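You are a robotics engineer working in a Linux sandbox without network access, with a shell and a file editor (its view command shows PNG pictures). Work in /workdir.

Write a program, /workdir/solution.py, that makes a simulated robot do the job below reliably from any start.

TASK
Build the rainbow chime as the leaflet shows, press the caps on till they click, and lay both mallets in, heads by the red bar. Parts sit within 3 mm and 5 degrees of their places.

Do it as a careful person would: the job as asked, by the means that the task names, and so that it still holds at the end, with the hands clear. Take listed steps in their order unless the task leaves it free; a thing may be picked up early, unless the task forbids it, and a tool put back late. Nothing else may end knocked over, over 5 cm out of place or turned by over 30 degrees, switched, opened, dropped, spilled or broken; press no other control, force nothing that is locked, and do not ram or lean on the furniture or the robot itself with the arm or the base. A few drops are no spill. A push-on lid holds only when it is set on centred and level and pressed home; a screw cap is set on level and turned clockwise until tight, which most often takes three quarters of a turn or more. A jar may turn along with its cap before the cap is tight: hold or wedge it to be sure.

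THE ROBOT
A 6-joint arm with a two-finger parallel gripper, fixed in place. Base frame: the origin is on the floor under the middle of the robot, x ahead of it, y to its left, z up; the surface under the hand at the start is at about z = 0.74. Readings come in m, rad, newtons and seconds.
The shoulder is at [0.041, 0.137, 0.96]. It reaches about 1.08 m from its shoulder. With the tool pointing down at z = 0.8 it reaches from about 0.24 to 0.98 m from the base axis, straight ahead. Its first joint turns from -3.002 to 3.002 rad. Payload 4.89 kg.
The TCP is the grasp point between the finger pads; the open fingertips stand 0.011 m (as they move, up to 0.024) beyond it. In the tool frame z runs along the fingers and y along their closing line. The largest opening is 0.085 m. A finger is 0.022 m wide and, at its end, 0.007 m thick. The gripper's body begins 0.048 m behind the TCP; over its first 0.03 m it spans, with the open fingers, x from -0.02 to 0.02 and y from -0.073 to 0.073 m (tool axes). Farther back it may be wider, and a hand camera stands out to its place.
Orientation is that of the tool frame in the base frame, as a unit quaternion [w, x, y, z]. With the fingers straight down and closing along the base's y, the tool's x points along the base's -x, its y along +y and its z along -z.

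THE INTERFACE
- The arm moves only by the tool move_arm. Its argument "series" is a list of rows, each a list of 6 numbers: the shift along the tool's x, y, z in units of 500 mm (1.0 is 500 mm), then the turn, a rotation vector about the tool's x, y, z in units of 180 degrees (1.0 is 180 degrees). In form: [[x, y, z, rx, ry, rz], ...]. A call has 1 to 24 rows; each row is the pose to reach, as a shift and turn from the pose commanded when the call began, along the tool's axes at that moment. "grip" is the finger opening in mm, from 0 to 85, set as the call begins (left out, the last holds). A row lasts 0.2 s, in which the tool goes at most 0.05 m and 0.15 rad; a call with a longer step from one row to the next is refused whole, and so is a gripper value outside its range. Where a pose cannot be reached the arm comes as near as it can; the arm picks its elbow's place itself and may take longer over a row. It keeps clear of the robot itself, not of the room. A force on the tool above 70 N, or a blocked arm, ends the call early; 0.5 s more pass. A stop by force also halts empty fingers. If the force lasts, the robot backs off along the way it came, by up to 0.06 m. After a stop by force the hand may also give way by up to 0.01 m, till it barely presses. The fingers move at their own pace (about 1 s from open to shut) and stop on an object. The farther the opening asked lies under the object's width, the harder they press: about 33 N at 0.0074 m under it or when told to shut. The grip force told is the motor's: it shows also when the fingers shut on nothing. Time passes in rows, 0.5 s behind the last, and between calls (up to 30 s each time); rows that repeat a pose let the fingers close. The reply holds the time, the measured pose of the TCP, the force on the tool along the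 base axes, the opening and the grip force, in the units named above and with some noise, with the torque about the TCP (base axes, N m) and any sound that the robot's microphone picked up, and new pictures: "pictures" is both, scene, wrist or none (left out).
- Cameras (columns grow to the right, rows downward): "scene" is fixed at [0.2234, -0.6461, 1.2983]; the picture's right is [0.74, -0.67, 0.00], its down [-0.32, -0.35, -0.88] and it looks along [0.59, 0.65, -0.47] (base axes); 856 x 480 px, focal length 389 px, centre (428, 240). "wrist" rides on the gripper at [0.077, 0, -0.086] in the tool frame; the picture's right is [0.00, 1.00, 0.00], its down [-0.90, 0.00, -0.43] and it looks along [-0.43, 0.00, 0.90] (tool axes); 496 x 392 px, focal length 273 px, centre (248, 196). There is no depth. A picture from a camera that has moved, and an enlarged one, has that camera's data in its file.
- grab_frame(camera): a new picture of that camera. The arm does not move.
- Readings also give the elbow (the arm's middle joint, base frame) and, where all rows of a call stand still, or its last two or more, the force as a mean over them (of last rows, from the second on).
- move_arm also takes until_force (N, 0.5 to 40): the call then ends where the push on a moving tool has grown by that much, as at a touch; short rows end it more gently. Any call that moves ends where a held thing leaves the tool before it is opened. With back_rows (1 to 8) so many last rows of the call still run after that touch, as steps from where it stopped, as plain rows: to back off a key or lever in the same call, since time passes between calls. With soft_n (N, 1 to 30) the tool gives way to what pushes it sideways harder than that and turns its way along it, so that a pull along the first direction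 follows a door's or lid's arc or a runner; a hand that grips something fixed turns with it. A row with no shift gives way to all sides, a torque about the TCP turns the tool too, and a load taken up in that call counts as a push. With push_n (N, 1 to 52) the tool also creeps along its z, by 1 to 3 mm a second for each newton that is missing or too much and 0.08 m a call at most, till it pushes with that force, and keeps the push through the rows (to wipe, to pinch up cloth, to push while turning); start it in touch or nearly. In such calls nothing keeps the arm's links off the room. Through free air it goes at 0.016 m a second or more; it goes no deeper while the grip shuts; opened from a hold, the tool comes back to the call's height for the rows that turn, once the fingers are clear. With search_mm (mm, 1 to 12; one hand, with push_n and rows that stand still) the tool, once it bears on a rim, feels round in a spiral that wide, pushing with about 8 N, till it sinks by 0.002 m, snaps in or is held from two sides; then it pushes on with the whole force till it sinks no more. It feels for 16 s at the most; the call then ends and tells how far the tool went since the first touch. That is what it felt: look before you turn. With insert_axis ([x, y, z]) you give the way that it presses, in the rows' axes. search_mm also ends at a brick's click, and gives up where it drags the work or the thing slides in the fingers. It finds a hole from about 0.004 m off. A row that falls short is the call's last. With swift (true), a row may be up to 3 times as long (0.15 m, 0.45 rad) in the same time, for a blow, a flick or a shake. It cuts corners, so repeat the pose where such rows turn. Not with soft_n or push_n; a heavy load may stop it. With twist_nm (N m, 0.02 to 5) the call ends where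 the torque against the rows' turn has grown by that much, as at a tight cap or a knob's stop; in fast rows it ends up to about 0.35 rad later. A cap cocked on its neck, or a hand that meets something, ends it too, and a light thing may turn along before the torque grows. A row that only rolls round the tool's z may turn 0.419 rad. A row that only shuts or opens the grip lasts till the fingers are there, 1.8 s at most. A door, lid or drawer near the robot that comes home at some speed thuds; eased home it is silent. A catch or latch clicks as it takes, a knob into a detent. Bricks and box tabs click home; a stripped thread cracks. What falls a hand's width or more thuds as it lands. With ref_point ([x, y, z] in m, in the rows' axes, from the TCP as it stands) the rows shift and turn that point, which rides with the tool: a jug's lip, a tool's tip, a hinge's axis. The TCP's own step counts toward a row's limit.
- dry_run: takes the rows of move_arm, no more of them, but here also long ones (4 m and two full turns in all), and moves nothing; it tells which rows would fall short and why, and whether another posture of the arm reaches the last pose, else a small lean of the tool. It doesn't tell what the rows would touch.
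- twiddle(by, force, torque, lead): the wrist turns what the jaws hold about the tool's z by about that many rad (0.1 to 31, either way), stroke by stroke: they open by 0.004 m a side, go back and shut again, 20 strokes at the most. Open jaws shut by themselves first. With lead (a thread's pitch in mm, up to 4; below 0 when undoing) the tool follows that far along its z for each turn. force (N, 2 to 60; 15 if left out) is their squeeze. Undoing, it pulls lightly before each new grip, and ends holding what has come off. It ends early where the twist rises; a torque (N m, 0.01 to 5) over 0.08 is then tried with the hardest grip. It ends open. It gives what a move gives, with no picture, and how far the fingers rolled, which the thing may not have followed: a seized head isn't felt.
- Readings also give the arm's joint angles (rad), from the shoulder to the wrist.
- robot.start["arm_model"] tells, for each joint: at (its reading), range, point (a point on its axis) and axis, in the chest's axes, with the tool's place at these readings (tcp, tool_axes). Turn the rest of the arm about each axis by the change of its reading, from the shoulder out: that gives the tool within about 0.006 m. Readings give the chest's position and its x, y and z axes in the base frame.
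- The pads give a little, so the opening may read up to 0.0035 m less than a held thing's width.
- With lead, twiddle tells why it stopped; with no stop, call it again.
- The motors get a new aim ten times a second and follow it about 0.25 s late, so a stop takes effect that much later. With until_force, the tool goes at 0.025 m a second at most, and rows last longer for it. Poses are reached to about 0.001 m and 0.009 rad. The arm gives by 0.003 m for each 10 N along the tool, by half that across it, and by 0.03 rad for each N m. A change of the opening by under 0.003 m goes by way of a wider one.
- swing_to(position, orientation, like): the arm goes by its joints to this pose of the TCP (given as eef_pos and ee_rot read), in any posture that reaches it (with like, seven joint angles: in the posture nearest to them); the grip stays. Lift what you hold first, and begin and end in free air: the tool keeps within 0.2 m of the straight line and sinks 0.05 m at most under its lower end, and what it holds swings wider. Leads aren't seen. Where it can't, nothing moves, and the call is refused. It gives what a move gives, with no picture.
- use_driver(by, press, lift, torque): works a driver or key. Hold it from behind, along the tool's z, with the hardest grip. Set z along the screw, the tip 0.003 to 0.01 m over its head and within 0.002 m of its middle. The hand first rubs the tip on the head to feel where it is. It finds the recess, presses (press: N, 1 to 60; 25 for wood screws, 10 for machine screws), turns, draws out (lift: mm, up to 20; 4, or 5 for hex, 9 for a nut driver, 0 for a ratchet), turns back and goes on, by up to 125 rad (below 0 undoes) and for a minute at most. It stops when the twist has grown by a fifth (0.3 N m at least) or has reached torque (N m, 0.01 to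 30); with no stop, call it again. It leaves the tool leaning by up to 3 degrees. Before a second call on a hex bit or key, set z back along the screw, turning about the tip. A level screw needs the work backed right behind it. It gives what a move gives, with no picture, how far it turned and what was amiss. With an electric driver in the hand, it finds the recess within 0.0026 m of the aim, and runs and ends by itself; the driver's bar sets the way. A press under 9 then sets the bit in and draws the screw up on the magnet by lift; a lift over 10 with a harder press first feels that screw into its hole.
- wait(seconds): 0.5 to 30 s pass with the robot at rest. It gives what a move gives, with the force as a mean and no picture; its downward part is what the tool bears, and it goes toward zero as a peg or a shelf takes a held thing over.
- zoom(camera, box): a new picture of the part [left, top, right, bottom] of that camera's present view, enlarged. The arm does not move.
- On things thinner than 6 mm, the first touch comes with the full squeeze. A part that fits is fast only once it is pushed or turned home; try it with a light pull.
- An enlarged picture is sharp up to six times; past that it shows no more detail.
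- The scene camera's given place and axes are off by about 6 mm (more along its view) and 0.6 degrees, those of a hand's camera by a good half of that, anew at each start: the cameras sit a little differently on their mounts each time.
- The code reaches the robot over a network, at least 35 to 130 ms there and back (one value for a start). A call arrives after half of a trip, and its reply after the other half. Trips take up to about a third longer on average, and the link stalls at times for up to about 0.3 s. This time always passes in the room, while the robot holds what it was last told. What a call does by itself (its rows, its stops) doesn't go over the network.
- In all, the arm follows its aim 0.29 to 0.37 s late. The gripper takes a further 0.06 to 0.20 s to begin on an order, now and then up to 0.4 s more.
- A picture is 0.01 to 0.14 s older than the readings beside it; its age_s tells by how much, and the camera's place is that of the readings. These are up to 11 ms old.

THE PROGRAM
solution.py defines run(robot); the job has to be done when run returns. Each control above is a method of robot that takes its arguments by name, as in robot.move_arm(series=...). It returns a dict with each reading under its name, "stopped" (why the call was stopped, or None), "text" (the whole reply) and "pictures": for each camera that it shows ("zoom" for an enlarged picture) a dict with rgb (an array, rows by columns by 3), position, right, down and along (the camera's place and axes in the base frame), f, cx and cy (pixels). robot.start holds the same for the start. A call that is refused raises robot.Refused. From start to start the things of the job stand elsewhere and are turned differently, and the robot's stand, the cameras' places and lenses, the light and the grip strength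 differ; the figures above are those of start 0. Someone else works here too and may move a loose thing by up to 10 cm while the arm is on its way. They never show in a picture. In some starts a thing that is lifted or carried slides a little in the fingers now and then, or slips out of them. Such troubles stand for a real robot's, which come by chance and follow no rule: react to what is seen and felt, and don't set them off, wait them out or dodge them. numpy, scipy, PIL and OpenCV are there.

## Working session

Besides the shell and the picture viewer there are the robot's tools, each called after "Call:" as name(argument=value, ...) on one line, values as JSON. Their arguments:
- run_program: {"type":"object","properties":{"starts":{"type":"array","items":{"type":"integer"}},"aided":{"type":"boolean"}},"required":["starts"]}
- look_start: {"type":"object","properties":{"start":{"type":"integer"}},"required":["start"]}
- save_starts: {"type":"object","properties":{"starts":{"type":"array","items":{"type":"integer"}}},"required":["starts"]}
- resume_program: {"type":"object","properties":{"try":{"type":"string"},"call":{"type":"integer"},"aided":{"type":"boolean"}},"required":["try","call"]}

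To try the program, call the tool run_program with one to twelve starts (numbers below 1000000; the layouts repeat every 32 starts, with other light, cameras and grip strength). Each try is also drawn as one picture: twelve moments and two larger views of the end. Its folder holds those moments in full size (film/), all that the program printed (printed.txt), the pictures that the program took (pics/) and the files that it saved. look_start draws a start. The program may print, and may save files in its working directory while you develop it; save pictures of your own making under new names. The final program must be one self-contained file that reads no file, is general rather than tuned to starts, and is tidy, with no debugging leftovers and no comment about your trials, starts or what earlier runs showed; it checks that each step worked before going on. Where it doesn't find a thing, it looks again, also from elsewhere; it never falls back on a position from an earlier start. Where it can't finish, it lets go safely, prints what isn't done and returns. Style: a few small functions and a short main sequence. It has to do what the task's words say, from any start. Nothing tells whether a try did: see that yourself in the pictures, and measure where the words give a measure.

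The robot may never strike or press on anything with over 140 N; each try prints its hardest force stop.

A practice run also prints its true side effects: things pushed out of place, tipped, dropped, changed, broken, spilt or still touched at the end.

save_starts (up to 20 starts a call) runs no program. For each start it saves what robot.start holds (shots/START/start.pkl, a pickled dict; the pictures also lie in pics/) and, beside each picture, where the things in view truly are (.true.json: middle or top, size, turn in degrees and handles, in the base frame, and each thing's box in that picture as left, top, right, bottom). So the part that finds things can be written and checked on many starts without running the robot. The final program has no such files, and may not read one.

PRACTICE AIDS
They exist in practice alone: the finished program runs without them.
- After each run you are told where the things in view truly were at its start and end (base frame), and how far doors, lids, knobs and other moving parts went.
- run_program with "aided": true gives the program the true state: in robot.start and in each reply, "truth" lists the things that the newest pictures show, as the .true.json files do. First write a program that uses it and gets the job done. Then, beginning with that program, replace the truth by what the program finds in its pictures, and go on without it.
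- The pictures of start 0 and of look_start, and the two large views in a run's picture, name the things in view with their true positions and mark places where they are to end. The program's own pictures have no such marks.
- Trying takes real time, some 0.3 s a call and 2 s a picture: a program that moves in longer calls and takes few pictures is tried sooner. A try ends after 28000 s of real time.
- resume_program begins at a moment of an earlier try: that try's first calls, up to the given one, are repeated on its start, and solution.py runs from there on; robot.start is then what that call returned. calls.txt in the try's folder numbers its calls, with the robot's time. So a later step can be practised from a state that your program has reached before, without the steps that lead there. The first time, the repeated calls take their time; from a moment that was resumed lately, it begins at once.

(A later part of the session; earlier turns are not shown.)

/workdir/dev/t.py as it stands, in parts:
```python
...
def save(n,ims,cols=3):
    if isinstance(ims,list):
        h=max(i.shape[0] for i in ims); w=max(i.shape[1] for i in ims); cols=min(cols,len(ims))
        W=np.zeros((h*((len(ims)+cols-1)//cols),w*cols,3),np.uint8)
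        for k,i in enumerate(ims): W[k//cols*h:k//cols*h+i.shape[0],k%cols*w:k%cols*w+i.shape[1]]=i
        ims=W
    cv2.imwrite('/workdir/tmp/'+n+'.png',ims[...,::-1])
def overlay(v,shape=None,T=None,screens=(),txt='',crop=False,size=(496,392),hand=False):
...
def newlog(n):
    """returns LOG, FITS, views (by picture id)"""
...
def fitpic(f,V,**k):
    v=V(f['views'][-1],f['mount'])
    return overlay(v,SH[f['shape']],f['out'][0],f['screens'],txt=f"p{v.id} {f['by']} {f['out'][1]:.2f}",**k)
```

Call:
run_program(starts=[3,5,6,7,8,9,10,11,12,13,14,15])

```text
start 3: the program ran to its end; ended at 775 s after 534 calls; force stops 0; side effects: none; picture: runs/009_start3/film.png
truly, at the start (base frame, m): chime base middle [0.725, 0.091, 0.769], turned -89.0 degrees; cork strip middle [0.684, -0.113, 0.754], turned 1.0 degrees; cork strip middle [0.685, -0.16, 0.754], turned 1.0 degrees; red chime bar middle [0.775, 0.4, 0.754], turned -97.0 degrees; orange chime bar middle [0.626, 0.418, 0.754], turned -97.0 degrees; yellow chime bar middle [0.874, 0.389, 0.754], turned -97.0 degrees; green chime bar middle [0.676, 0.412, 0.754], turned -97.0 degrees; teal chime bar middle [0.576, 0.423, 0.754], turned -97.0 degrees; blue chime bar middle [0.825, 0.395, 0.754], turned -97.0 degrees; purple chime bar middle [0.725, 0.406, 0.754], turned -97.0 degrees; mallet cradle middle [0.514, -0.178, 0.754], turned -175.0 degrees; mallet cradle middle [0.637, -0.279, 0.754], turned -121.0 degrees; chime mallet middle [0.496, 0.104, 0.764], turned -98.0 degrees; chime mallet middle [0.532, 0.099, 0.764], turned -98.0 degrees; pin cap middle [0.871, -0.076, 0.747], turned 119.0 degrees; pin cap middle [0.874, -0.188, 0.747], turned 67.0 degrees
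truly, at the end (base frame, m): chime base middle [0.725, 0.091, 0.769], turned -89.0 degrees; cork strip middle [0.799, 0.092, 0.776], turned -91.0 degrees; cork strip middle [0.732, 0.091, 0.776], turned -86.0 degrees; red chime bar middle [0.763, 0.219, 0.784], turned -179.0 degrees; orange chime bar middle [0.763, 0.177, 0.784], turned -179.0 degrees; yellow chime bar middle [0.764, 0.135, 0.784], turned -178.0 degrees; green chime bar middle [0.765, 0.093, 0.784], turned -179.0 degrees; teal chime bar middle [0.766, 0.051, 0.784], turned -179.0 degrees; blue chime bar middle [0.767, 0.008, 0.784], turned -179.0 degrees; purple chime bar middle [0.768, -0.033, 0.784], turned -178.0 degrees; mallet cradle middle [0.65, 0.155, 0.764], turned -89.0 degrees; mallet cradle middle [0.653, 0.025, 0.764], turned -89.0 degrees; chime mallet middle [0.668, 0.095, 0.774], turned -89.0 degrees; chime mallet middle [0.634, 0.096, 0.774], turned -89.0 degrees; pin cap middle [0.8, 0.135, 0.797], turned 136.0 degrees; pin cap middle [0.797, 0.009, 0.797], turned -150.0 degrees
troubles 0 calls 535

start 5: the program ran to its end; ended at 805 s after 542 calls; force stops 0; side effects: none; picture: runs/009_start5/film.png
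truly, at the start (base frame, m): chime base middle [0.816, 0.118, 0.769], turned -80.0 degrees; cork strip middle [0.767, -0.115, 0.754], turned -3.0 degrees; cork strip middle [0.764, -0.162, 0.754], turned -3.0 degrees; red chime bar middle [0.825, 0.382, 0.754], turned -87.0 degrees; orange chime bar middle [0.675, 0.374, 0.754], turned -87.0 degrees; yellow chime bar middle [0.925, 0.387, 0.754], turned -87.0 degrees; green chime bar middle [0.725, 0.377, 0.754], turned -87.0 degrees; teal chime bar middle [0.625, 0.372, 0.754], turned -87.0 degrees; blue chime bar middle [0.875, 0.384, 0.754], turned -87.0 degrees; purple chime bar middle [0.775, 0.379, 0.754], turned -87.0 degrees; mallet cradle middle [0.566, -0.081, 0.754], turned -10.0 degrees; mallet cradle middle [1.042, -0.268, 0.754], turned 11.0 degrees; chime mallet middle [0.605, 0.114, 0.764], turned -87.0 degrees; chime mallet middle [0.642, 0.116, 0.764], turned -87.0 degrees; pin cap middle [0.871, -0.333, 0.747], turned 60.0 degrees; pin cap middle [0.901, -0.276, 0.747], turned -67.0 degrees
truly, at the end (base frame, m): chime base middle [0.816, 0.118, 0.769], turned -80.0 degrees; cork strip middle [0.889, 0.131, 0.776], turned -83.0 degrees; cork strip middle [0.822, 0.119, 0.776], turned -78.0 degrees; red chime bar middle [0.834, 0.249, 0.784], turned -170.0 degrees; orange chime bar middle [0.841, 0.207, 0.784], turned -170.0 degrees; yellow chime bar middle [0.848, 0.166, 0.784], turned -170.0 degrees; green chime bar middle [0.855, 0.125, 0.784], turned -170.0 degrees; teal chime bar middle [0.862, 0.083, 0.784], turned -170.0 degrees; blue chime bar middle [0.87, 0.042, 0.784], turned -170.0 degrees; purple chime bar middle [0.877, 0.0, 0.784], turned -170.0 degrees; mallet cradle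 middle [0.732, 0.17, 0.764], turned 100.0 degrees; mallet cradle middle [0.754, 0.041, 0.764], turned -80.0 degrees; chime mallet middle [0.759, 0.115, 0.774], turned -80.0 degrees; chime mallet middle [0.724, 0.109, 0.774], turned -80.0 degrees; pin cap middle [0.899, 0.047, 0.797], turned -21.0 degrees; pin cap middle [0.889, 0.131, 0.797], turned 85.0 degrees
troubles 0 calls 543

start 6: the program ran to its end; ended at 789 s after 518 calls; force stops 0; side effects: none; picture: runs/009_start6/film.png
truly, at the start (base frame, m): chime base middle [0.745, 0.08, 0.769], turned -92.0 degrees; cork strip middle [0.779, -0.139, 0.754], turned -2.0 degrees; cork strip middle [0.778, -0.186, 0.754], turned -2.0 degrees; red chime bar middle [0.77, 0.369, 0.754], turned -79.0 degrees; orange chime bar middle [0.623, 0.341, 0.754], turned -79.0 degrees; yellow chime bar middle [0.869, 0.388, 0.754], turned -79.0 degrees; green chime bar middle [0.672, 0.35, 0.754], turned -79.0 degrees; teal chime bar middle [0.574, 0.331, 0.754], turned -79.0 degrees; blue chime bar middle [0.819, 0.379, 0.754], turned -79.0 degrees; purple chime bar middle [0.721, 0.36, 0.754], turned -79.0 degrees; mallet cradle middle [0.554, -0.139, 0.754], turned 148.0 degrees; mallet cradle middle [0.674, -0.402, 0.754], turned -1.0 degrees; chime mallet middle [0.54, 0.048, 0.764], turned -92.0 degrees; chime mallet middle [0.576, 0.047, 0.764], turned -92.0 degrees; pin cap middle [0.809, -0.292, 0.747], turned 175.0 degrees; pin cap middle [0.652, -0.224, 0.747], turned -133.0 degrees
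truly, at the end (base frame, m): chime base middle [0.745, 0.079, 0.769], turned -92.0 degrees; cork strip middle [0.818, 0.076, 0.776], turned 85.0 degrees; cork strip middle [0.751, 0.079, 0.776], turned -89.0 degrees; red chime bar middle [0.789, 0.204, 0.784], turned 178.0 degrees; orange chime bar middle [0.787, 0.162, 0.784], turned 178.0 degrees; yellow chime bar middle [0.786, 0.12, 0.784], turned 178.0 degrees; green chime bar middle [0.784, 0.078, 0.784], turned 178.0 degrees; teal chime bar middle [0.782, 0.036, 0.784], turned 178.0 degrees; blue chime bar middle [0.781, -0.006, 0.784], turned 178.0 degrees; purple chime bar middle [0.78, -0.048, 0.784], turned 178.0 degrees; mallet cradle middle [0.673, 0.147, 0.764], turned 88.0 degrees; mallet cradle middle [0.668, 0.017, 0.764], turned 88.0 degrees; chime mallet middle [0.688, 0.088, 0.774], turned -92.0 degrees; chime mallet middle [0.653, 0.09, 0.774], turned -92.0 degrees; pin cap middle [0.808, -0.049, 0.797], turned 104.0 degrees; pin cap middle [0.811, -0.007, 0.797], turned -93.0 degrees
troubles 1 calls 519

start 7: the program ran to its end; ended at 757 s after 521 calls; force stops 0; side effects: none; picture: runs/009_start7/film.png
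truly, at the start (base frame, m): chime base middle [0.78, 0.098, 0.769], turned -101.0 degrees; cork strip middle [0.712, -0.117, 0.754], turned 0.0 degrees; cork strip middle [0.712, -0.164, 0.754], turned 0.0 degrees; red chime bar middle [0.768, 0.409, 0.754], turned -97.0 degrees; orange chime bar middle [0.62, 0.427, 0.754], turned -97.0 degrees; yellow chime bar middle [0.868, 0.397, 0.754], turned -97.0 degrees; green chime bar middle [0.669, 0.421, 0.754], turned -97.0 degrees; teal chime bar middle [0.57, 0.433, 0.754], turned -97.0 degrees; blue chime bar middle [0.818, 0.403, 0.754], turned -97.0 degrees; purple chime bar middle [0.719, 0.415, 0.754], turned -97.0 degrees; mallet cradle middle [0.571, -0.249, 0.754], turned -93.0 degrees; mallet cradle middle [0.679, -0.287, 0.754], turned -105.0 degrees; chime mallet middle [0.549, 0.061, 0.764], turned -93.0 degrees; chime mallet middle [0.586, 0.059, 0.764], turned -93.0 degrees; pin cap middle [0.86, -0.226, 0.747], turned -129.0 degrees; pin cap middle [0.952, -0.286, 0.747], turned -32.0 degrees
truly, at the end (base frame, m): chime base middle [0.78, 0.098, 0.769], turned -101.0 degrees; cork strip middle [0.852, 0.084, 0.776], turned 76.0 degrees; cork strip middle [0.787, 0.096, 0.776], turned 81.0 degrees; red chime bar middle [0.843, 0.214, 0.784], turned 169.0 degrees; orange chime bar middle [0.835, 0.173, 0.784], turned 169.0 degrees; yellow chime bar middle [0.827, 0.131, 0.784], turned 169.0 degrees; green chime bar middle [0.819, 0.091, 0.784], turned 169.0 degrees; teal chime bar middle [0.811, 0.049, 0.784], turned 169.0 degrees; blue chime bar middle [0.804, 0.007, 0.784], turned 169.0 degrees; purple chime bar middle [0.795, -0.034, 0.784], turned 169.0 degrees; mallet cradle middle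 [0.72, 0.175, 0.764], turned -101.0 degrees; mallet cradle middle [0.695, 0.048, 0.764], turned -101.0 degrees; chime mallet middle [0.726, 0.117, 0.774], turned -101.0 degrees; chime mallet middle [0.692, 0.122, 0.774], turned -101.0 degrees; pin cap middle [0.842, 0.043, 0.797], turned -113.0 degrees; pin cap middle [0.823, -0.039, 0.797], turned -15.0 degrees
troubles 0 calls 522

start 8: the program ran to its end; ended at 835 s after 531 calls; force stops 0; side effects: none; picture: runs/009_start8/film.png
truly, at the start (base frame, m): chime base middle [0.738, 0.124, 0.769], turned -92.0 degrees; cork strip middle [0.66, -0.116, 0.754], turned 0.0 degrees; cork strip middle [0.661, -0.163, 0.754], turned 0.0 degrees; red chime bar middle [0.705, 0.408, 0.754], turned -98.0 degrees; orange chime bar middle [0.556, 0.429, 0.754], turned -98.0 degrees; yellow chime bar middle [0.804, 0.394, 0.754], turned -98.0 degrees; green chime bar middle [0.606, 0.422, 0.754], turned -98.0 degrees; teal chime bar middle [0.507, 0.436, 0.754], turned -98.0 degrees; blue chime bar middle [0.754, 0.401, 0.754], turned -98.0 degrees; purple chime bar middle [0.655, 0.415, 0.754], turned -98.0 degrees; mallet cradle middle [0.54, -0.265, 0.754], turned 175.0 degrees; mallet cradle middle [0.587, -0.25, 0.754], turned 173.0 degrees; chime mallet middle [0.486, 0.02, 0.764], turned -83.0 degrees; chime mallet middle [0.522, 0.024, 0.764], turned -83.0 degrees; bar rest middle [0.655, 0.415, 0.745], turned -8.0 degrees; white petal middle [0.6, 0.736, 0.792], turned -90.0 degrees
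truly, at the end (base frame, m): chime base middle [0.738, 0.124, 0.769], turned -92.0 degrees; cork strip middle [0.812, 0.121, 0.776], turned 86.0 degrees; cork strip middle [0.744, 0.123, 0.776], turned -89.0 degrees; red chime bar middle [0.781, 0.249, 0.784], turned 178.0 degrees; orange chime bar middle [0.78, 0.207, 0.784], turned 178.0 degrees; yellow chime bar middle [0.779, 0.165, 0.784], turned 178.0 degrees; green chime bar middle [0.777, 0.123, 0.784], turned 179.0 degrees; teal chime bar middle [0.776, 0.081, 0.784], turned 178.0 degrees; blue chime bar middle [0.776, 0.039, 0.784], turned 178.0 degrees; purple chime bar middle [0.774, -0.003, 0.784], turned 178.0 degrees; mallet cradle middle [0.666, 0.191, 0.764], turned -92.0 degrees; mallet cradle middle [0.662, 0.061, 0.764], turned -92.0 degrees; chime mallet middle [0.682, 0.133, 0.774], turned -92.0 degrees; chime mallet middle [0.648, 0.134, 0.774], turned -91.0 degrees; pin cap middle [0.812, 0.122, 0.797], turned -161.0 degrees; pin cap middle [0.803, -0.004, 0.797], turned -93.0 degrees
troubles 0 calls 532

start 9: the program ran to its end; ended at 864 s after 602 calls; force stops 0; side effects: none; picture: runs/009_start9/film.png
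truly, at the start (base frame, m): chime base middle [0.788, -0.06, 0.769], turned -91.0 degrees; cork strip middle [0.762, -0.267, 0.754], turned 0.0 degrees; cork strip middle [0.762, -0.314, 0.754], turned 0.0 degrees; red chime bar middle [0.848, 0.23, 0.754], turned -106.0 degrees; orange chime bar middle [0.704, 0.272, 0.754], turned -106.0 degrees; yellow chime bar middle [0.944, 0.203, 0.754], turned -106.0 degrees; green chime bar middle [0.752, 0.258, 0.754], turned -106.0 degrees; teal chime bar middle [0.656, 0.285, 0.754], turned -106.0 degrees; blue chime bar middle [0.896, 0.217, 0.754], turned -106.0 degrees; purple chime bar middle [0.8, 0.244, 0.754], turned -106.0 degrees; mallet cradle middle [0.634, -0.366, 0.754], turned 73.0 degrees; mallet cradle middle [0.715, -0.447, 0.754], turned 119.0 degrees; chime mallet middle [0.581, -0.027, 0.764], turned -91.0 degrees; chime mallet middle [0.618, -0.027, 0.764], turned -91.0 degrees; pin cap middle [0.889, -0.392, 0.747], turned -19.0 degrees; pin cap middle [1.0, -0.464, 0.747], turned 172.0 degrees
truly, at the end (base frame, m): chime base middle [0.788, -0.06, 0.769], turned -91.0 degrees; cork strip middle [0.861, -0.061, 0.776], turned -93.0 degrees; cork strip middle [0.794, -0.06, 0.776], turned -88.0 degrees; red chime bar middle [0.83, 0.066, 0.784], turned 179.0 degrees; orange chime bar middle [0.83, 0.024, 0.784], turned 179.0 degrees; yellow chime bar middle [0.828, -0.017, 0.784], turned 179.0 degrees; green chime bar middle [0.829, -0.059, 0.784], turned 179.0 degrees; teal chime bar middle [0.827, -0.102, 0.784], turned 179.0 degrees; blue chime bar middle [0.828, -0.145, 0.784], turned 179.0 degrees; purple chime bar middle [0.826, -0.187, 0.784], turned 179.0 degrees; mallet cradle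 middle [0.715, 0.006, 0.764], turned 89.0 degrees; mallet cradle middle [0.713, -0.124, 0.764], turned 89.0 degrees; chime mallet middle [0.732, -0.052, 0.774], turned -91.0 degrees; chime mallet middle [0.697, -0.052, 0.774], turned -91.0 degrees; pin cap middle [0.864, -0.018, 0.797], turned -3.0 degrees; pin cap middle [0.857, -0.144, 0.797], turned -175.0 degrees
troubles 1 calls 603

start 10: the program ran to its end; ended at 727 s after 503 calls; force stops 0; side effects: none; picture: runs/009_start10/film.png
truly, at the start (base frame, m): chime base middle [0.778, -0.014, 0.769], turned -93.0 degrees; cork strip middle [0.697, -0.213, 0.754], turned 2.0 degrees; cork strip middle [0.699, -0.26, 0.754], turned 2.0 degrees; red chime bar middle [0.781, 0.267, 0.754], turned -98.0 degrees; orange chime bar middle [0.632, 0.288, 0.754], turned -98.0 degrees; yellow chime bar middle [0.88, 0.253, 0.754], turned -98.0 degrees; green chime bar middle [0.682, 0.281, 0.754], turned -98.0 degrees; teal chime bar middle [0.583, 0.295, 0.754], turned -98.0 degrees; blue chime bar middle [0.83, 0.26, 0.754], turned -98.0 degrees; purple chime bar middle [0.731, 0.274, 0.754], turned -98.0 degrees; mallet cradle middle [0.667, -0.379, 0.754], turned 176.0 degrees; mallet cradle middle [0.856, -0.409, 0.754], turned -116.0 degrees; chime mallet middle [0.545, 0.094, 0.764], turned -98.0 degrees; chime mallet middle [0.581, 0.088, 0.764], turned -98.0 degrees; mallet rest middle [0.562, 0.083, 0.754], turned -98.0 degrees; bar rest middle [0.731, 0.274, 0.745], turned -8.0 degrees
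truly, at the end (base frame, m): chime base middle [0.778, -0.014, 0.769], turned -93.0 degrees; cork strip middle [0.851, -0.019, 0.776], turned -96.0 degrees; cork strip middle [0.784, -0.014, 0.776], turned -91.0 degrees; red chime bar middle [0.826, 0.109, 0.784], turned 177.0 degrees; orange chime bar middle [0.822, 0.067, 0.784], turned 177.0 degrees; yellow chime bar middle [0.821, 0.026, 0.784], turned 177.0 degrees; green chime bar middle [0.818, -0.016, 0.784], turned 177.0 degrees; teal chime bar middle [0.815, -0.058, 0.784], turned 177.0 degrees; blue chime bar middle [0.813, -0.1, 0.784], turned 177.0 degrees; purple chime bar middle [0.811, -0.143, 0.784], turned 177.0 degrees; mallet cradle middle [0.667, -0.379, 0.754], turned 176.0 degrees; mallet cradle middle [0.856, -0.409, 0.754], turned -116.0 degrees; chime mallet middle [0.545, 0.094, 0.764], turned -98.0 degrees; chime mallet middle [0.581, 0.088, 0.764], turned -98.0 degrees; pin cap middle [0.843, -0.102, 0.797], turned 4.0 degrees; pin cap middle [0.864, -0.34, 0.748], turned -71.0 degrees
Not done: no loose cap was found
troubles 1 calls 504

start 11: the program ran to its end; ended at 703 s after 495 calls; force stops 0; side effects: none; picture: runs/009_start11/film.png
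truly, at the start (base frame, m): chime base middle [0.839, 0.114, 0.769], turned 89.0 degrees; cork strip middle [0.812, -0.117, 0.754], turned 0.0 degrees; cork strip middle [0.812, -0.164, 0.754], turned 0.0 degrees; red chime bar middle [0.853, 0.417, 0.754], turned -99.0 degrees; orange chime bar middle [0.705, 0.44, 0.754], turned -99.0 degrees; yellow chime bar middle [0.952, 0.403, 0.754], turned -99.0 degrees; green chime bar middle [0.754, 0.432, 0.754], turned -99.0 degrees; teal chime bar middle [0.655, 0.447, 0.754], turned -99.0 degrees; blue chime bar middle [0.902, 0.41, 0.754], turned -99.0 degrees; purple chime bar middle [0.804, 0.425, 0.754], turned -99.0 degrees; mallet cradle middle [0.667, -0.052, 0.754], turned 88.0 degrees; mallet cradle middle [0.719, -0.297, 0.754], turned 134.0 degrees; chime mallet middle [0.642, 0.126, 0.764], turned -90.0 degrees; chime mallet middle [0.679, 0.126, 0.764], turned -90.0 degrees; pin cap middle [0.881, -0.25, 0.747], turned 173.0 degrees; pin cap middle [0.884, -0.215, 0.747], turned 53.0 degrees
truly, at the end (base frame, m): chime base middle [0.838, 0.114, 0.769], turned 89.0 degrees; cork strip middle [0.764, 0.116, 0.776], turned 86.0 degrees; cork strip middle [0.832, 0.113, 0.776], turned -89.0 degrees; red chime bar middle [0.795, -0.011, 0.784], turned 178.0 degrees; orange chime bar middle [0.795, 0.031, 0.784], turned 179.0 degrees; yellow chime bar middle [0.796, 0.073, 0.784], turned 178.0 degrees; green chime bar middle [0.797, 0.115, 0.784], turned 179.0 degrees; teal chime bar middle [0.799, 0.157, 0.784], turned 179.0 degrees; blue chime bar middle [0.8, 0.199, 0.784], turned 179.0 degrees; purple chime bar middle [0.802, 0.241, 0.784], turned 179.0 degrees; mallet cradle middle [0.667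, -0.052, 0.754], turned 88.0 degrees; mallet cradle middle [0.719, -0.297, 0.754], turned 134.0 degrees; chime mallet middle [0.642, 0.126, 0.764], turned -90.0 degrees; chime mallet middle [0.679, 0.126, 0.764], turned -90.0 degrees; pin cap middle [0.765, 0.116, 0.797], turned -160.0 degrees; pin cap middle [0.77, 0.199, 0.797], turned -83.0 degrees
Not done: no loose cap was found
troubles 2 calls 496

start 12: the program ran to its end; ended at 759 s after 522 calls; force stops 0; side effects: none; picture: runs/009_start12/film.png
truly, at the start (base frame, m): chime base middle [0.853, 0.004, 0.769], turned -92.0 degrees; cork strip middle [0.786, -0.219, 0.754], turned 1.0 degrees; cork strip middle [0.787, -0.266, 0.754], turned 1.0 degrees; red chime bar middle [0.814, 0.258, 0.754], turned -79.0 degrees; orange chime bar middle [0.667, 0.23, 0.754], turned -79.0 degrees; yellow chime bar middle [0.912, 0.277, 0.754], turned -79.0 degrees; green chime bar middle [0.716, 0.239, 0.754], turned -79.0 degrees; teal chime bar middle [0.618, 0.22, 0.754], turned -79.0 degrees; blue chime bar middle [0.863, 0.268, 0.754], turned -79.0 degrees; purple chime bar middle [0.765, 0.249, 0.754], turned -79.0 degrees; mallet cradle middle [0.708, -0.45, 0.754], turned 165.0 degrees; mallet cradle middle [0.643, -0.329, 0.754], turned 173.0 degrees; chime mallet middle [0.653, 0.032, 0.764], turned -83.0 degrees; chime mallet middle [0.689, 0.037, 0.764], turned -83.0 degrees; pin cap middle [0.856, -0.352, 0.747], turned 89.0 degrees; pin cap middle [0.957, -0.364, 0.747], turned 106.0 degrees
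truly, at the end (base frame, m): chime base middle [0.853, 0.004, 0.769], turned -92.0 degrees; cork strip middle [0.927, 0.001, 0.776], turned -94.0 degrees; cork strip middle [0.86, 0.004, 0.776], turned -89.0 degrees; red chime bar middle [0.896, 0.129, 0.784], turned -2.0 degrees; orange chime bar middle [0.895, 0.086, 0.784], turned -2.0 degrees; yellow chime bar middle [0.894, 0.045, 0.784], turned -2.0 degrees; green chime bar middle [0.893, 0.003, 0.784], turned -1.0 degrees; teal chime bar middle [0.891, -0.039, 0.784], turned -1.0 degrees; blue chime bar middle [0.891, -0.081, 0.784], turned -2.0 degrees; purple chime bar middle [0.89, -0.123, 0.784], turned -2.0 degrees; mallet cradle middle [0.777, -0.06, 0.764], turned -92.0 degrees; mallet cradle middle [0.781, 0.07, 0.764], turned -92.0 degrees; chime mallet middle [0.797, 0.012, 0.774], turned -91.0 degrees; chime mallet middle [0.763, 0.013, 0.774], turned -91.0 degrees; pin cap middle [0.93, 0.044, 0.797], turned 134.0 degrees; pin cap middle [0.921, -0.082, 0.797], turned 121.0 degrees
troubles 0 calls 523

start 13: the program ran to its end; ended at 811 s after 548 calls; force stops 0; side effects: none; picture: runs/009_start13/film.png
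truly, at the start (base frame, m): chime base middle [0.696, -0.023, 0.769], turned -92.0 degrees; cork strip middle [0.633, -0.235, 0.754], turned -2.0 degrees; cork strip middle [0.631, -0.282, 0.754], turned -2.0 degrees; red chime bar middle [0.742, 0.296, 0.754], turned -80.0 degrees; orange chime bar middle [0.595, 0.269, 0.754], turned -80.0 degrees; yellow chime bar middle [0.841, 0.313, 0.754], turned -80.0 degrees; green chime bar middle [0.644, 0.278, 0.754], turned -80.0 degrees; teal chime bar middle [0.545, 0.26, 0.754], turned -80.0 degrees; blue chime bar middle [0.791, 0.304, 0.754], turned -80.0 degrees; purple chime bar middle [0.693, 0.287, 0.754], turned -80.0 degrees; mallet cradle middle [0.571, -0.464, 0.754], turned 69.0 degrees; mallet cradle middle [0.589, -0.393, 0.754], turned -97.0 degrees; chime mallet middle [0.506, 0.037, 0.764], turned -90.0 degrees; chime mallet middle [0.543, 0.037, 0.764], turned -90.0 degrees; pin cap middle [0.824, -0.361, 0.747], turned -122.0 degrees; pin cap middle [0.922, -0.28, 0.747], turned -45.0 degrees
truly, at the end (base frame, m): chime base middle [0.696, -0.023, 0.769], turned -92.0 degrees; cork strip middle [0.77, -0.026, 0.776], turned -94.0 degrees; cork strip middle [0.702, -0.022, 0.776], turned -89.0 degrees; red chime bar middle [0.739, 0.102, 0.784], turned 178.0 degrees; orange chime bar middle [0.738, 0.059, 0.784], turned 178.0 degrees; yellow chime bar middle [0.737, 0.018, 0.784], turned 178.0 degrees; green chime bar middle [0.735, -0.023, 0.784], turned 178.0 degrees; teal chime bar middle [0.734, -0.066, 0.784], turned 178.0 degrees; blue chime bar middle [0.733, -0.108, 0.784], turned 178.0 degrees; purple chime bar middle [0.732, -0.15, 0.784], turned 179.0 degrees; mallet cradle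 middle [0.62, -0.086, 0.764], turned 88.0 degrees; mallet cradle middle [0.623, 0.044, 0.764], turned -92.0 degrees; chime mallet middle [0.639, -0.013, 0.774], turned -91.0 degrees; chime mallet middle [0.606, -0.014, 0.774], turned -92.0 degrees; pin cap middle [0.766, -0.067, 0.797], turned -109.0 degrees; pin cap middle [0.76, -0.151, 0.797], turned -46.0 degrees
troubles 0 calls 549

start 14: the program ran to its end; ended at 912 s after 571 calls; force stops 0; side effects: none; picture: runs/009_start14/film.png
truly, at the start (base frame, m): chime base middle [0.892, 0.017, 0.769], turned -96.0 degrees; cork strip middle [0.846, -0.193, 0.754], turned 4.0 degrees; cork strip middle [0.849, -0.24, 0.754], turned 4.0 degrees; red chime bar middle [0.86, 0.32, 0.754], turned -79.0 degrees; orange chime bar middle [0.713, 0.29, 0.754], turned -79.0 degrees; yellow chime bar middle [0.958, 0.34, 0.754], turned -79.0 degrees; green chime bar middle [0.762, 0.3, 0.754], turned -79.0 degrees; teal chime bar middle [0.664, 0.28, 0.754], turned -79.0 degrees; blue chime bar middle [0.909, 0.33, 0.754], turned -79.0 degrees; purple chime bar middle [0.811, 0.31, 0.754], turned -79.0 degrees; mallet cradle middle [0.836, -0.426, 0.754], turned -180.0 degrees; mallet cradle middle [0.641, -0.471, 0.754], turned -165.0 degrees; chime mallet middle [0.645, 0.055, 0.764], turned -88.0 degrees; chime mallet middle [0.681, 0.056, 0.764], turned -88.0 degrees; pin cap middle [1.0, -0.327, 0.747], turned 33.0 degrees; pin cap middle [0.975, -0.426, 0.747], turned 127.0 degrees
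truly, at the end (base frame, m): chime base middle [0.89, 0.017, 0.769], turned -96.0 degrees; cork strip middle [0.964, 0.008, 0.776], turned 81.0 degrees; cork strip middle [0.898, 0.017, 0.776], turned -94.0 degrees; red chime bar middle [0.944, 0.138, 0.784], turned 174.0 degrees; orange chime bar middle [0.939, 0.096, 0.784], turned 174.0 degrees; yellow chime bar middle [0.935, 0.055, 0.784], turned -7.0 degrees; green chime bar middle [0.93, 0.013, 0.784], turned 175.0 degrees; teal chime bar middle [0.926, -0.029, 0.784], turned 173.0 degrees; blue chime bar middle [0.92, -0.071, 0.784], turned 174.0 degrees; purple chime bar middle [0.915, -0.113, 0.784], turned 174.0 degrees; mallet cradle middle [0.81, -0.039, 0.764], turned -97.0 degrees; mallet cradle middle [0.824, 0.091, 0.764], turned -96.0 degrees; chime mallet middle [0.835, 0.03, 0.774], turned -97.0 degrees; chime mallet middle [0.8, 0.035, 0.774], turned -97.0 degrees; pin cap middle [0.95, -0.074, 0.797], turned 59.0 degrees; pin cap middle [0.944, -0.116, 0.797], turned 141.0 degrees
troubles 0 calls 572

start 15: the program ran to its end; ended at 901 s after 665 calls; force stops 0; side effects: none; picture: runs/009_start15/film.png
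truly, at the start (base frame, m): chime base middle [0.759, 0.005, 0.769], turned -88.0 degrees; cork strip middle [0.656, -0.208, 0.754], turned 5.0 degrees; cork strip middle [0.66, -0.255, 0.754], turned 5.0 degrees; red chime bar middle [0.833, 0.333, 0.754], turned -72.0 degrees; orange chime bar middle [0.69, 0.287, 0.754], turned -72.0 degrees; yellow chime bar middle [0.928, 0.364, 0.754], turned -72.0 degrees; green chime bar middle [0.738, 0.303, 0.754], turned -72.0 degrees; teal chime bar middle [0.642, 0.272, 0.754], turned -72.0 degrees; blue chime bar middle [0.88, 0.349, 0.754], turned -72.0 degrees; purple chime bar middle [0.785, 0.318, 0.754], turned -72.0 degrees; mallet cradle middle [0.624, -0.395, 0.754], turned -90.0 degrees; mallet cradle middle [0.561, -0.339, 0.754], turned 169.0 degrees; chime mallet middle [0.549, 0.04, 0.764], turned -85.0 degrees; chime mallet middle [0.585, 0.043, 0.764], turned -85.0 degrees; pin cap middle [0.816, -0.302, 0.747], turned 11.0 degrees; pin cap middle [0.911, -0.347, 0.747], turned -108.0 degrees
truly, at the end (base frame, m): chime base middle [0.759, 0.005, 0.769], turned -88.0 degrees; cork strip middle [0.833, 0.008, 0.776], turned -90.0 degrees; cork strip middle [0.766, 0.005, 0.776], turned -85.0 degrees; red chime bar middle [0.795, 0.132, 0.784], turned 2.0 degrees; orange chime bar middle [0.796, 0.09, 0.784], turned 2.0 degrees; yellow chime bar middle [0.797, 0.049, 0.784], turned 2.0 degrees; green chime bar middle [0.799, 0.007, 0.784], turned 2.0 degrees; teal chime bar middle [0.8, -0.035, 0.784], turned 2.0 degrees; blue chime bar middle [0.803, -0.077, 0.784], turned 2.0 degrees; purple chime bar middle [0.804, -0.12, 0.784], turned 2.0 degrees; mallet cradle middle [0.687, -0.063,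 0.764], turned -88.0 degrees; mallet cradle middle [0.683, 0.067, 0.764], turned -88.0 degrees; chime mallet middle [0.701, 0.009, 0.774], turned -88.0 degrees; chime mallet middle [0.667, 0.008, 0.774], turned -88.0 degrees; pin cap middle [0.833, 0.05, 0.797], turned 31.0 degrees; pin cap middle [0.832, -0.034, 0.797], turned -73.0 degrees
troubles 0 calls 666
```

```bash
cd /workdir && cat > dev/odd.py <<'EOF'
import sys,re,glob,numpy as np
def nums(s): return [float(x) for x in re.findall(r'-?\d+\.?\d*(?:e-?\d+)?',s)]
for d in sorted(glob.glob(f'/workdir/runs/{sys.argv[1]}*/notes.txt')):
    print('==',d.split('/')[-2]); part=''
    for l in open(d):
        w=l.split(); 
        if len(w)<4 or not w[1].startswith('c'): print(l[:150].rstrip()); continue
        k=w[3]; n=nums(' '.join(w[4:])); odd=k in('TROUBLE','STOP','HEARD','felt','CRASH','blocked','!')
        if k=='plan': part=w[4]
        if k=='base' and w[4]!='check': odd=float(w[0])>50
        if k=='base' and w[4]=='check': odd=max(map(abs,n[:2]))>1 or n[6]<.55
        if k=='hold': odd=max(map(abs,n[3:6]))>2 or abs(n[1])>3 or abs(n[2])>2 or n[-2]<.5
        if k=='pregrasp': odd=max(map(abs,n[:2]))>2 or n[3]<.5
        if k=='seated': odd=max(map(abs,n[:3]))>1.8 or n[6]<.45
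        if k=='inspect': odd=n[-1]<.5
        if k=='pressed': odd='snap' not in l
        if odd: print(part[:6].ljust(6),re.sub(r' +',' ',l.strip())[:int(sys.argv[2]) if len(sys.argv)>2 else 125])
EOF
python dev/odd.py 009
```

```text
== 009_start10
orange 205.4 c136 p45 hold [-0.11 -0.03 -0.3 ] [-0.07 0.09 4. ] [0.89] 0.89 25.2
yellow 231.4 c151 p49 pregrasp [-2.04 2.42 7.28] 0.75 [-2.56 2.28 7.85 0.28 1.02 -0.17] 0.69
cap    442.0 c288 p87 hold [-0.03 0.27 0.04] [-0.13 -0.03 3.11] [0.22] 0.74 14.3
cap    554.8 c365 p108 STOP stopped in row 9: the held thing left the tool; the commanded pose is now the measured one
cap    554.8 c365 p108 TROUBLE cap 0.0 [ 834.6 -133.8 846.6 -0.2 0.1 -22.5]
cap    675.3 c451 p135 inspect cap [ 863.6 -340.5 752.8 1.2 -0.1 -1. ] 0.28
cap    677.6 c454 p137 inspect cap [ 780.8 -267.7 749.4 0.3 -0.2 -1. ] 0.2
cap    677.6 c455 p138 inspect cap [ 782.3 -222. 744.6 0.1 -0.3 0.9] 0.16
cap    677.6 c456 p139 inspect cap [ 783.1 -242.5 744. 0.2 -0.3 -1.8] 0.18
cap    677.6 c457 p140 inspect cap [ 759.8 -267.3 742.2 0.2 -0. -0.3] 0.15
cap    680.9 c460 p142 inspect cap [ 782.8 -237.2 743.7 0.1 -0.6 0.4] 0.17
cap    680.9 c461 p143 inspect cap [ 783.3 -268.2 745.8 0.1 0.2 -1.1] 0.22
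cap    680.9 c462 p144 inspect cap [ 782.6 -225.3 743.4 0.2 -0.7 -0.2] 0.18
cap    680.9 c463 p145 inspect cap [ 760.1 -271.2 745.5 -0.4 -0.2 -0.1] 0.14
cap    712.1 c484 p156 inspect cap [ 863.5 -339.2 750.4 -1.5 0.2 -0.7] 0.29
cap    717.0 c489 p159 inspect cap [ 863.9 -340.8 750.8 -1.1 0.4 0.2] 0.28
cap    719.3 c492 p161 inspect cap [ 780.1 -198.6 748.5 -0.5 0.7 1.9] 0.23
cap    719.3 c493 p162 inspect cap [ 782.4 -222. 746.1 0.3 -0.4 1.8] 0.18
cap    719.3 c494 p163 inspect cap [ 783.1 -239.1 745.2 -0.4 -0.4 -0.7] 0.2
cap    719.3 c495 p164 inspect cap [ 758.9 -198.9 747.4 0.4 0.4 1. ] 0.14
cap    722.6 c498 p166 inspect cap [ 782.9 -268.3 747. 0. -0.2 1.7] 0.22
cap    722.6 c499 p167 inspect cap [ 782.2 -240.1 745.5 -0.1 0.1 -1.1] 0.18
cap    722.6 c500 p168 inspect cap [ 781.8 -222.3 744.8 -0.2 0.2 0.7] 0.17
cap    722.6 c501 p169 inspect cap [ 762.4 -267.6 743.2 0.4 0.3 1.1] 0.15
== 009_start11
red    173.9 c115 p38 STOP stopped in row 2: it sank and bears again, or is held from two sides; the commanded pose is now the measu
red    173.9 c115 p38 felt [ 0.36 0.46 -1.01] [-0.4 0.4 1. ]
orange 192.9 c127 p42 blocked on the way down [-2.31 -6.82 -8.45]
orange 194.1 c128 p42 TROUBLE orange bar 37.1 [702.2 441.8 801. -3. 1.4 81.2]
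cap    514.7 c343 p110 STOP stopped in row 10: the held thing left the tool; the commanded pose is now the measured one
cap    514.7 c343 p110 TROUBLE cap 0.0 [779.5 75.6 843.2 -0.2 0.3 -6.5]
cap    520.8 c350 p114 inspect cap [663.2 179.2 756.3 0.7 1.4 -1.9] 0.21
cap    520.8 c351 p115 inspect cap [634.3 179.4 752.3 -0.2 -1.9 -0.4] 0.25
cap    520.8 c352 p116 inspect cap [690.3 179.6 752. -0.4 -0.5 -2.1] 0.28
cap    520.8 c353 p117 inspect cap [659.1 141.9 745.8 0.2 0.1 0.4] 0.13
cap    525.1 c356 p119 inspect cap [770. -57.2 742.9 -0.1 -0.6 1.7] 0.26
cap    527.5 c359 p121 inspect cap [669.6 59.1 752.1 0.3 0.5 2.3] 0.23
cap    527.5 c360 p122 inspect cap [632.5 59.1 749.4 -0.1 -0.5 -0.5] 0.26
cap    527.5 c361 p123 inspect cap [661.6 104.9 751.2 -0. 0.9 -0.8] 0.14
cap    653.1 c447 p151 inspect cap [767.3 -56.6 752.4 0.1 0.9 1.4] 0.27
cap    655.5 c450 p153 inspect cap [ 895.6 -104.9 746.4 1.6 0.3 2.3] 0.23
cap    655.5 c451 p154 inspect cap [ 896.5 -151.8 743.4 -0.2 -0.1 0.8] 0.17
cap    655.5 c452 p155 inspect cap [ 896.1 -124.9 744.4 0.4 0.2 -0. ] 0.18
cap    655.5 c453 p156 inspect cap [ 872.4 -108.5 745.3 0.4 0.3 -1.2] 0.14
cap    659.5 c456 p158 inspect cap [ 731.5 -105.5 745.1 1.4 -0.1 0. ] 0.18
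cap    659.5 c457 p159 inspect cap [ 726. -151.3 744.6 -0.1 -0.1 0.2] 0.16
cap    659.5 c458 p160 inspect cap [ 726. -133.7 744. -0.3 0.4 0.4] 0.16
cap    659.5 c459 p161 inspect cap [ 754.9 -105.7 744.5 -0.4 -0.4 -0.4] 0.17
cap    689.9 c480 p172 inspect cap [768.3 -57. 744.2 0.9 -0.9 0.2] 0.27
cap    694.8 c485 p175 inspect cap [767.4 -56.7 752.7 0.5 1.1 0.4] 0.26
cap    697.2 c488 p177 inspect cap [670.1 59. 752.3 -1.1 0.2 2.3] 0.24
cap    697.2 c489 p178 inspect cap [635.4 59. 749.7 -1.1 -1.5 2.5] 0.26
cap    697.2 c490 p179 inspect cap [661.5 111.7 750.6 0. 0.5 -0.1] 0.14
cap    700.7 c493 p181 inspect cap [771.5 40.2 759.5 -2.5 -1.4 -1.9] 0.24
== 009_start12
cap    590.0 c408 p129 base check [-0.11 0.27 0.05 -0. -0. 0.05] 0.53
== 009_start13
orange 202.2 c136 p45 hold [ 0.2 -0.69 0.26] [-0.4 0.01 3.28] [0.84] 0.84 24.7
cradle 680.6 c458 p136 STOP stopped in row 2: it sank and bears again, or is held from two sides; the commanded pose is now the meas
cradle 680.6 c458 p136 felt [-0.27 -0.88 0.38] [-0.4 1.7 1.1]
cradle 692.3 c468 p140 pregrasp [ 2.92 -1.19 8.39] 0.67 [ 3.68 -1.01 9.38 0.58 1.08 0.12] 0.51
== 009_start14
cork   92.2 c56 p22 STOP stopped in row 2: it sank and bears again, or is held from two sides; the commanded pose is now the measure
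cork   92.2 c56 p22 felt [-1.14 0.59 0.4 ] [-0.9 1.2 2. ]
cork   118.2 c75 p28 base check [-0.47 -1.47 0.08 -0. 0. -0.51] 0.83
cork   138.0 c84 p29 STOP stopped in row 2: it sank and bears again, or is held from two sides; the commanded pose is now the measur
cork   138.0 c84 p29 felt [1.18 0.36 0.1 ] [-1.4 0. 1.7]
green  326.1 c191 p57 felt [ 0.28 -0.74 -1.96] [2.2 1.8 6.5]
teal   359.8 c214 p64 hold [ 0.57 -0.66 -0.16] [-0.05 -0.1 3.44] [0.78] 0.78 24.7
teal   376.5 c221 p64 STOP stopped in row 2: it sank and bears again, or is held from two sides; the commanded pose is now the measu
teal   376.5 c221 p64 felt [ 1.88 0.06 -1.09] [0.4 0.5 1.2]
cradle 760.4 c478 p140 base check [ 0.17 -1.37 -0.08 0.01 0. 0.07] 0.83
mallet 888.2 c556 p160 hold [11.68 0.58 -2.46] [-1.31 0.69 0.03] [0.85, 0.85] 0.85 10.0
== 009_start15
cork   138.2 c96 p34 inspect red bar [836. 332.4 746. -0.5 0.7 107.8] 0.48
red    145.4 c99 p35 pregrasp [1.81 2.59 7.58] 0.77 [ 1.85 2.47 7.84 -0.17 -1.13 0.24] 0.69
purple 402.2 c264 p83 inspect cap [ 573.3 -248. 745. 0.1 0.1 -0.2] 0.16
purple 402.2 c265 p84 inspect cap [ 572. -228.7 743.8 -0.3 0.1 -0.5] 0.18
purple 402.2 c266 p85 inspect cap [ 580. -268.2 745.8 0.4 -0.3 1.5] 0.18
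purple 402.2 c267 p86 inspect cap [ 572.9 -202.4 746.3 -0. -0.5 -1.7] 0.18
purple 408.4 c272 p89 inspect cap [ 574.7 -202.4 746. -2.4 0.6 2.2] 0.21
purple 408.4 c273 p90 inspect cap [ 575.3 -228. 744. -0.1 -0.3 0.2] 0.13
purple 408.4 c274 p91 inspect cap [ 573. -245.6 745.3 0.2 0.2 0.7] 0.17
purple 408.4 c275 p92 inspect cap [ 593.6 -200.8 742.9 0.5 0.1 -2. ] 0.17
purple 411.9 c278 p94 inspect cap [ 578.8 -272.5 743.8 -0.4 -0.5 1.1] 0.18
purple 411.9 c279 p95 inspect cap [ 573.2 -243.1 743.7 -0.2 -0.4 -0.4] 0.18
purple 411.9 c280 p96 inspect cap [ 571.5 -223.7 744.1 0. -0.2 1.1] 0.16
purple 411.9 c281 p97 inspect cap [ 599.5 -268.7 743.4 0. -0.3 -0.6] 0.16
purple 415.9 c284 p99 inspect cap [ 738.8 -189.3 745.4 -0.8 0.8 -1.8] 0.2
purple 415.9 c285 p100 inspect cap [ 741.4 -211.3 742.7 -0.2 -0.1 -0.1] 0.17
purple 415.9 c286 p101 inspect cap [ 742.7 -232.8 744.1 0.2 0.5 -0.3] 0.16
purple 415.9 c287 p102 inspect cap [ 719.7 -190.9 744.1 0.4 -0.1 -1.6] 0.15
cap    454.9 c315 p111 inspect cap [ 742. -220.3 743.3 0.1 0.7 0.2] 0.16
cap    454.9 c316 p112 inspect cap [ 743.7 -235.7 742. -0.2 -0.2 1.3] 0.16
cap    454.9 c317 p113 inspect cap [ 744.5 -258.5 746.1 -0.2 -0.4 1.3] 0.2
cap    454.9 c318 p114 inspect cap [ 737.6 -189.2 745.2 -0.1 -0. -0.5] 0.19
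cap    606.0 c430 p151 inspect cap [ 578.2 -271.8 746.4 0.2 -0.3 -0. ] 0.19
cap    606.0 c431 p152 inspect cap [ 571.2 -219.5 744.6 -0.1 0.1 1.5] 0.15
cap    606.0 c432 p153 inspect cap [ 576.2 -244.4 745.6 0.7 -0.3 -0.4] 0.14
cap    606.0 c433 p154 inspect cap [ 600.1 -267.8 744.8 0. 0.2 0.1] 0.15
cap    613.9 c440 p158 inspect cap [ 744.5 -258.7 745.7 0.4 -0.9 -1.1] 0.19
cap    613.9 c441 p159 inspect cap [ 742.7 -230. 743.5 0.1 0.5 0.8] 0.16
cap    613.9 c442 p160 inspect cap [ 741.8 -217.8 742.9 0.1 0.3 0.6] 0.16
cap    613.9 c443 p161 inspect cap [ 721.4 -259. 743.1 -0.1 0.2 0.4] 0.16
cap    617.5 c446 p163 inspect cap [ 742.3 -218.6 742.4 -0.2 -0.5 -0.1] 0.16
cap    617.5 c447 p164 inspect cap [ 737.6 -189.1 744.5 -0.1 0.1 -1.7] 0.21
cap    617.5 c448 p165 inspect cap [ 742.9 -230.1 743.3 -0.3 -0.1 0. ] 0.17
cap    617.5 c449 p166 inspect cap [ 719.3 -189.2 748.7 0.1 0.5 -0.1] 0.15
cap    620.6 c452 p168 inspect cap [ 742.6 -231.7 743.6 -0.3 0.3 1.1] 0.17
cap    620.6 c453 p169 inspect cap [ 742. -219.7 742.4 0. -0.3 1.2] 0.16
cap    620.6 c454 p170 inspect cap [ 743.5 -259.6 742.6 0.2 -0.3 -0.4] 0.18
cap    620.6 c455 p171 inspect cap [ 717.4 -256. 745.8 -0.1 0.3 1. ] 0.14
cap    651.3 c476 p182 inspect cap [ 575.2 -272.2 745.2 -0.3 -0.3 -1.7] 0.2
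cap    651.3 c477 p183 inspect cap [ 571.3 -222.8 745. -0. 0.2 0.4] 0.15
cap    651.3 c478 p184 inspect cap [ 573.2 -246.5 745.4 -0.1 -0.2 0.1] 0.15
cap    651.3 c479 p185 inspect cap [ 600.5 -268.3 743.2 0.1 0.1 -0.4] 0.16
cap    657.3 c484 p188 inspect cap [ 577.9 -271.2 747.9 0.4 -0.5 0.3] 0.18
cap    657.3 c485 p189 inspect cap [ 571.2 -222.8 745.2 -0.2 0.1 -0.3] 0.15
cap    657.3 c486 p190 inspect cap [ 576.4 -246.5 746. -0.6 -0.5 -0.3] 0.15
cap    657.3 c487 p191 inspect cap [ 600.7 -268.6 741.7 -0.5 -0.3 0.4] 0.15
cap    660.9 c490 p193 inspect cap [ 574.5 -202.5 746. -0.1 -0.3 1.6] 0.18
cap    660.9 c491 p194 inspect cap [ 572. -228. 744. 0.2 0.1 1.1] 0.17
cap    660.9 c492 p195 inspect cap [ 572.7 -244. 746.8 -0. -0.1 0.5] 0.16
cap    660.9 c493 p196 inspect cap [ 593.5 -200.1 744.3 -0.1 0.2 -1.2] 0.19
cap    664.0 c496 p198 inspect cap [ 571.8 -230.2 744.1 -0.2 0.5 -1.3] 0.17
cap    664.0 c497 p199 inspect cap [ 573.2 -248.3 744.7 0.1 -0.1 -1.5] 0.15
cap    664.0 c498 p200 inspect cap [ 575.1 -272.5 744.8 0.3 -0.1 -0.2] 0.21
cap    664.0 c499 p201 inspect cap [ 570. -206.5 744.3 0.1 -0.3 0.4] 0.17
mallet 876.7 c648 p246 hold [11.6 0.28 -2.64] [0.26 0.66 0.29] [0.86, 0.85] 0.86 10.1
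== 009_start3
cap    455.3 c307 p97 inspect cap [ 768.5 -123.9 745.5 0.6 -0.1 0.3] 0.17
cap    455.3 c308 p98 inspect cap [ 769.1 -140.7 744.4 -0.1 -0.2 0.2] 0.18
cap    455.3 c309 p99 inspect cap [ 766.2 -100.1 745.5 -0.3 0.5 -0.8] 0.2
cap    455.3 c310 p100 inspect cap [ 769.2 -169.3 746.9 0.4 -0.5 0.1] 0.21
cradle 658.2 c452 p144 STOP stopped in row 2: it sank and bears again, or is held from two sides; the commanded pose is now the meas
cradle 658.2 c452 p144 felt [-0.01 -0.05 -0.03] [ 0.8 -0.5 1.5]
== 009_start5
teal   304.0 c205 p66 hold [ 0.48 0.59 -0.09] [-1.39 -0.06 2.79] [0.74] 0.74 24.6
cradle 714.0 c483 p147 STOP stopped in row 2: it sank and bears again, or is held from two sides; the commanded pose is now the meas
cradle 714.0 c483 p147 felt [-0.11 -1.56 -0.68] [0.6 0.1 2.4]
mallet 781.8 c525 p159 hold [11.47 -0.02 -2.46] [-0.24 0.71 -0.75] [0.86, 0.86] 0.86 10.3
== 009_start6
cap    526.5 c344 p112 pregrasp [0.76 0.56 0.31] 0.08 [-0.01 0.01 0.06 0.04 -0.02 -0.23] 0.45
cap    526.5 c344 p112 TROUBLE cap 26.599999999999998 [ 869.2 -252.8 801.5 -0. 0.1 -30.4]
cradle 662.4 c436 p139 STOP stopped in row 2: it sank and bears again, or is held from two sides; the commanded pose is now the meas
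cradle 662.4 c436 p139 felt [0.25 0.25 0.03] [ 1.3 -1.8 0.8]
== 009_start7
purple 365.1 c243 p80 hold [ 0.02 0.07 -0.1 ] [0.04 0.02 2.8 ] [0.83] 0.83 24.7
cap    395.6 c262 p86 base check [ 0.18 1.34 0.06 -0. 0. -0.11] 0.77
cradle 643.7 c442 p137 seated [-0.44 0. 1.25 0.3 0.39 0.03] 0.44
== 009_start8
cradle 684.6 c440 p135 base check [-0.38 -3.11 -0.16 0.01 -0. -0.04] 0.72
cradle 702.5 c448 p137 STOP stopped in row 2: it sank and bears again, or is held from two sides; the commanded pose is now the meas
cradle 702.5 c448 p137 felt [ 2.8 0.05 -0.11] [ 1.8 -0.5 0.8]
cradle 705.5 c451 p138 seated [-2.69 0.11 0.68 1.07 1.66 -0.04] 0.52
cradle 732.4 c469 p143 base check [-1.48 0.92 0.02 -0. -0. 0.67] 0.6
cradle 744.0 c475 p144 STOP stopped in row 2: it sank and bears again, or is held from two sides; the commanded pose is now the meas
cradle 744.0 c475 p144 felt [ 1.4 -0.06 -0.07] [-0.3 -0.7 1. ]
mallet 774.8 c494 p150 base check [ 1.71 2.19 0. -0. -0. -0.62] 0.62
== 009_start9
cap    482.3 c326 p98 pregrasp [ 1.38 -0.5 1.14] 0.1 [ 0.89 -0.41 2.77 0.27 0.31 0.77] 0.16
cap    482.3 c326 p98 TROUBLE cap 26.9 [ 800.3 -435.9 800.2 0.3 -0. -42.8]
cap    610.9 c422 p126 base check [ 0.15 0.11 0.04 -0. -0. 0.06] 0.49
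cap    636.3 c439 p133 inspect cap [ 676.3 -324.7 745. -0.2 -0.5 1.1] 0.21
cap    636.3 c440 p134 inspect cap [ 676.3 -288.2 745. 0.2 -1.3 0.4] 0.16
cap    636.3 c441 p135 inspect cap [ 676.5 -302.3 743.3 -0.2 -0.2 0.6] 0.17
cap    636.3 c442 p136 inspect cap [ 702.2 -323. 742. -0.4 -0.5 1.5] 0.19
cap    639.4 c445 p138 inspect cap [ 676.6 -299.5 743.4 0. -0.4 -0. ] 0.17
cap    639.4 c446 p139 inspect cap [ 676.6 -284.6 744.2 0.2 -1.3 1. ] 0.17
cap    639.4 c447 p140 inspect cap [ 679.4 -323.9 747.2 0.3 -0.8 -1.4] 0.2
cap    639.4 c448 p141 inspect cap [ 702.5 -321.7 744.6 -0.7 0. -1.1] 0.2
cap    642.5 c451 p143 inspect cap [ 676.8 -294.4 743.1 -0.3 -0.4 0.6] 0.16
cap    642.5 c452 p144 inspect cap [ 679.9 -280.1 744.7 0.1 -0.8 1.3] 0.15
cap    642.5 c453 p145 inspect cap [ 679.2 -254.8 747.2 -0.2 -1.2 1.2] 0.19
cap    642.5 c454 p146 inspect cap [ 681.1 -319.6 749.1 -0.3 0.7 0.2] 0.19
cradle 778.5 c547 p175 STOP stopped in row 2: it sank and bears again, or is held from two sides; the commanded pose is now the meas
cradle 778.5 c547 p175 felt [ 0.38 -0.12 -0.37] [ 0.7 -0.3 0.8]
```

```bash
cd /workdir && cat > dev/u1.py <<'EOF'
from t import *
ims=[]; logs={}
for a in sys.argv[1:]:
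    if '_' in a: L,F,V=newlog(a); continue
    i=int(a.rstrip('wr')); fs=[f for f in F if f['views'][-1]==i]
    if fs and a[-1]!='r': ims.append(fitpic(max(fs,key=lambda f:f['out'][1]),V,crop=a[-1]!='w'))
    else: ims.append(overlay(V(i),txt=f'p{i}'))
save('m',ims,3)
EOF
python dev/u1.py 009_start10 134 135r 44 45 009_start11 150 151r 41 42w 009_start8 135w; sed -n '/c122 /,/c131 /p' runs/009_start11/notes.txt | cut -c1-160;  grep -B6 -A2 STOP runs/009_start10/notes.txt | cut -c1-160
```

```text
 184.5 c122 p41 inspect orange bar [705.1 439.7 751.3  -5.5  -1.1  81.7] 0.71
 184.5 c122 p41 plan orange bar [704.6 439.8 770.5  -1.5   0.   81.6] 0.3 24.9
 189.8 c125 p42 pregrasp [0.05 0.21 2.56] 0.71 [ 0.33  0.24  2.03 -1.1   1.28 -0.07] 0.71
 192.9 c127 p42 blocked on the way down [-2.31 -6.82 -8.45]
 194.1 c128 p42 TROUBLE orange bar 37.1 [702.2 441.8 801.   -3.    1.4  81.2]
 197.6 c131 p43 spot orange bar [(0.91, 706.0, 440.0), (0.09, 688.0, 436.0)]
 538.4 c353 p105 spot cap [(0.5, 792.0, -394.0)]
 538.4 c354 p106 inspect cap [ 792.5 -392.5  747.1   -0.1   -0.2   -1.8] 0.84
 538.4 c354 p106 plan cap [ 792.5 -392.5  765.7   -0.    -0.   -31.8] 0.0 14.967883848579055
 542.3 c357 p107 pregrasp [ 0.15  0.02 -0.28] 0.8 [ 0.06  0.04 -0.12  0.12  0.01  0.62] 0.79
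 549.3 c361 p107 gripped 14.8 41.6 [-0.01 -0.58 -0.38]
 550.9 c363 p108 hold [-0.12  0.27  0.03] [ 0.05 -0.03 -0.12] [0.71] 0.71 14.8
 554.8 c365 p108 STOP stopped in row 9: the held thing left the tool; the commanded pose is now the measured one
 554.8 c365 p108 TROUBLE cap 0.0 [ 834.6 -133.8  846.6   -0.2    0.1  -22.5]
 556.2 c367 p109 spot cap []
```

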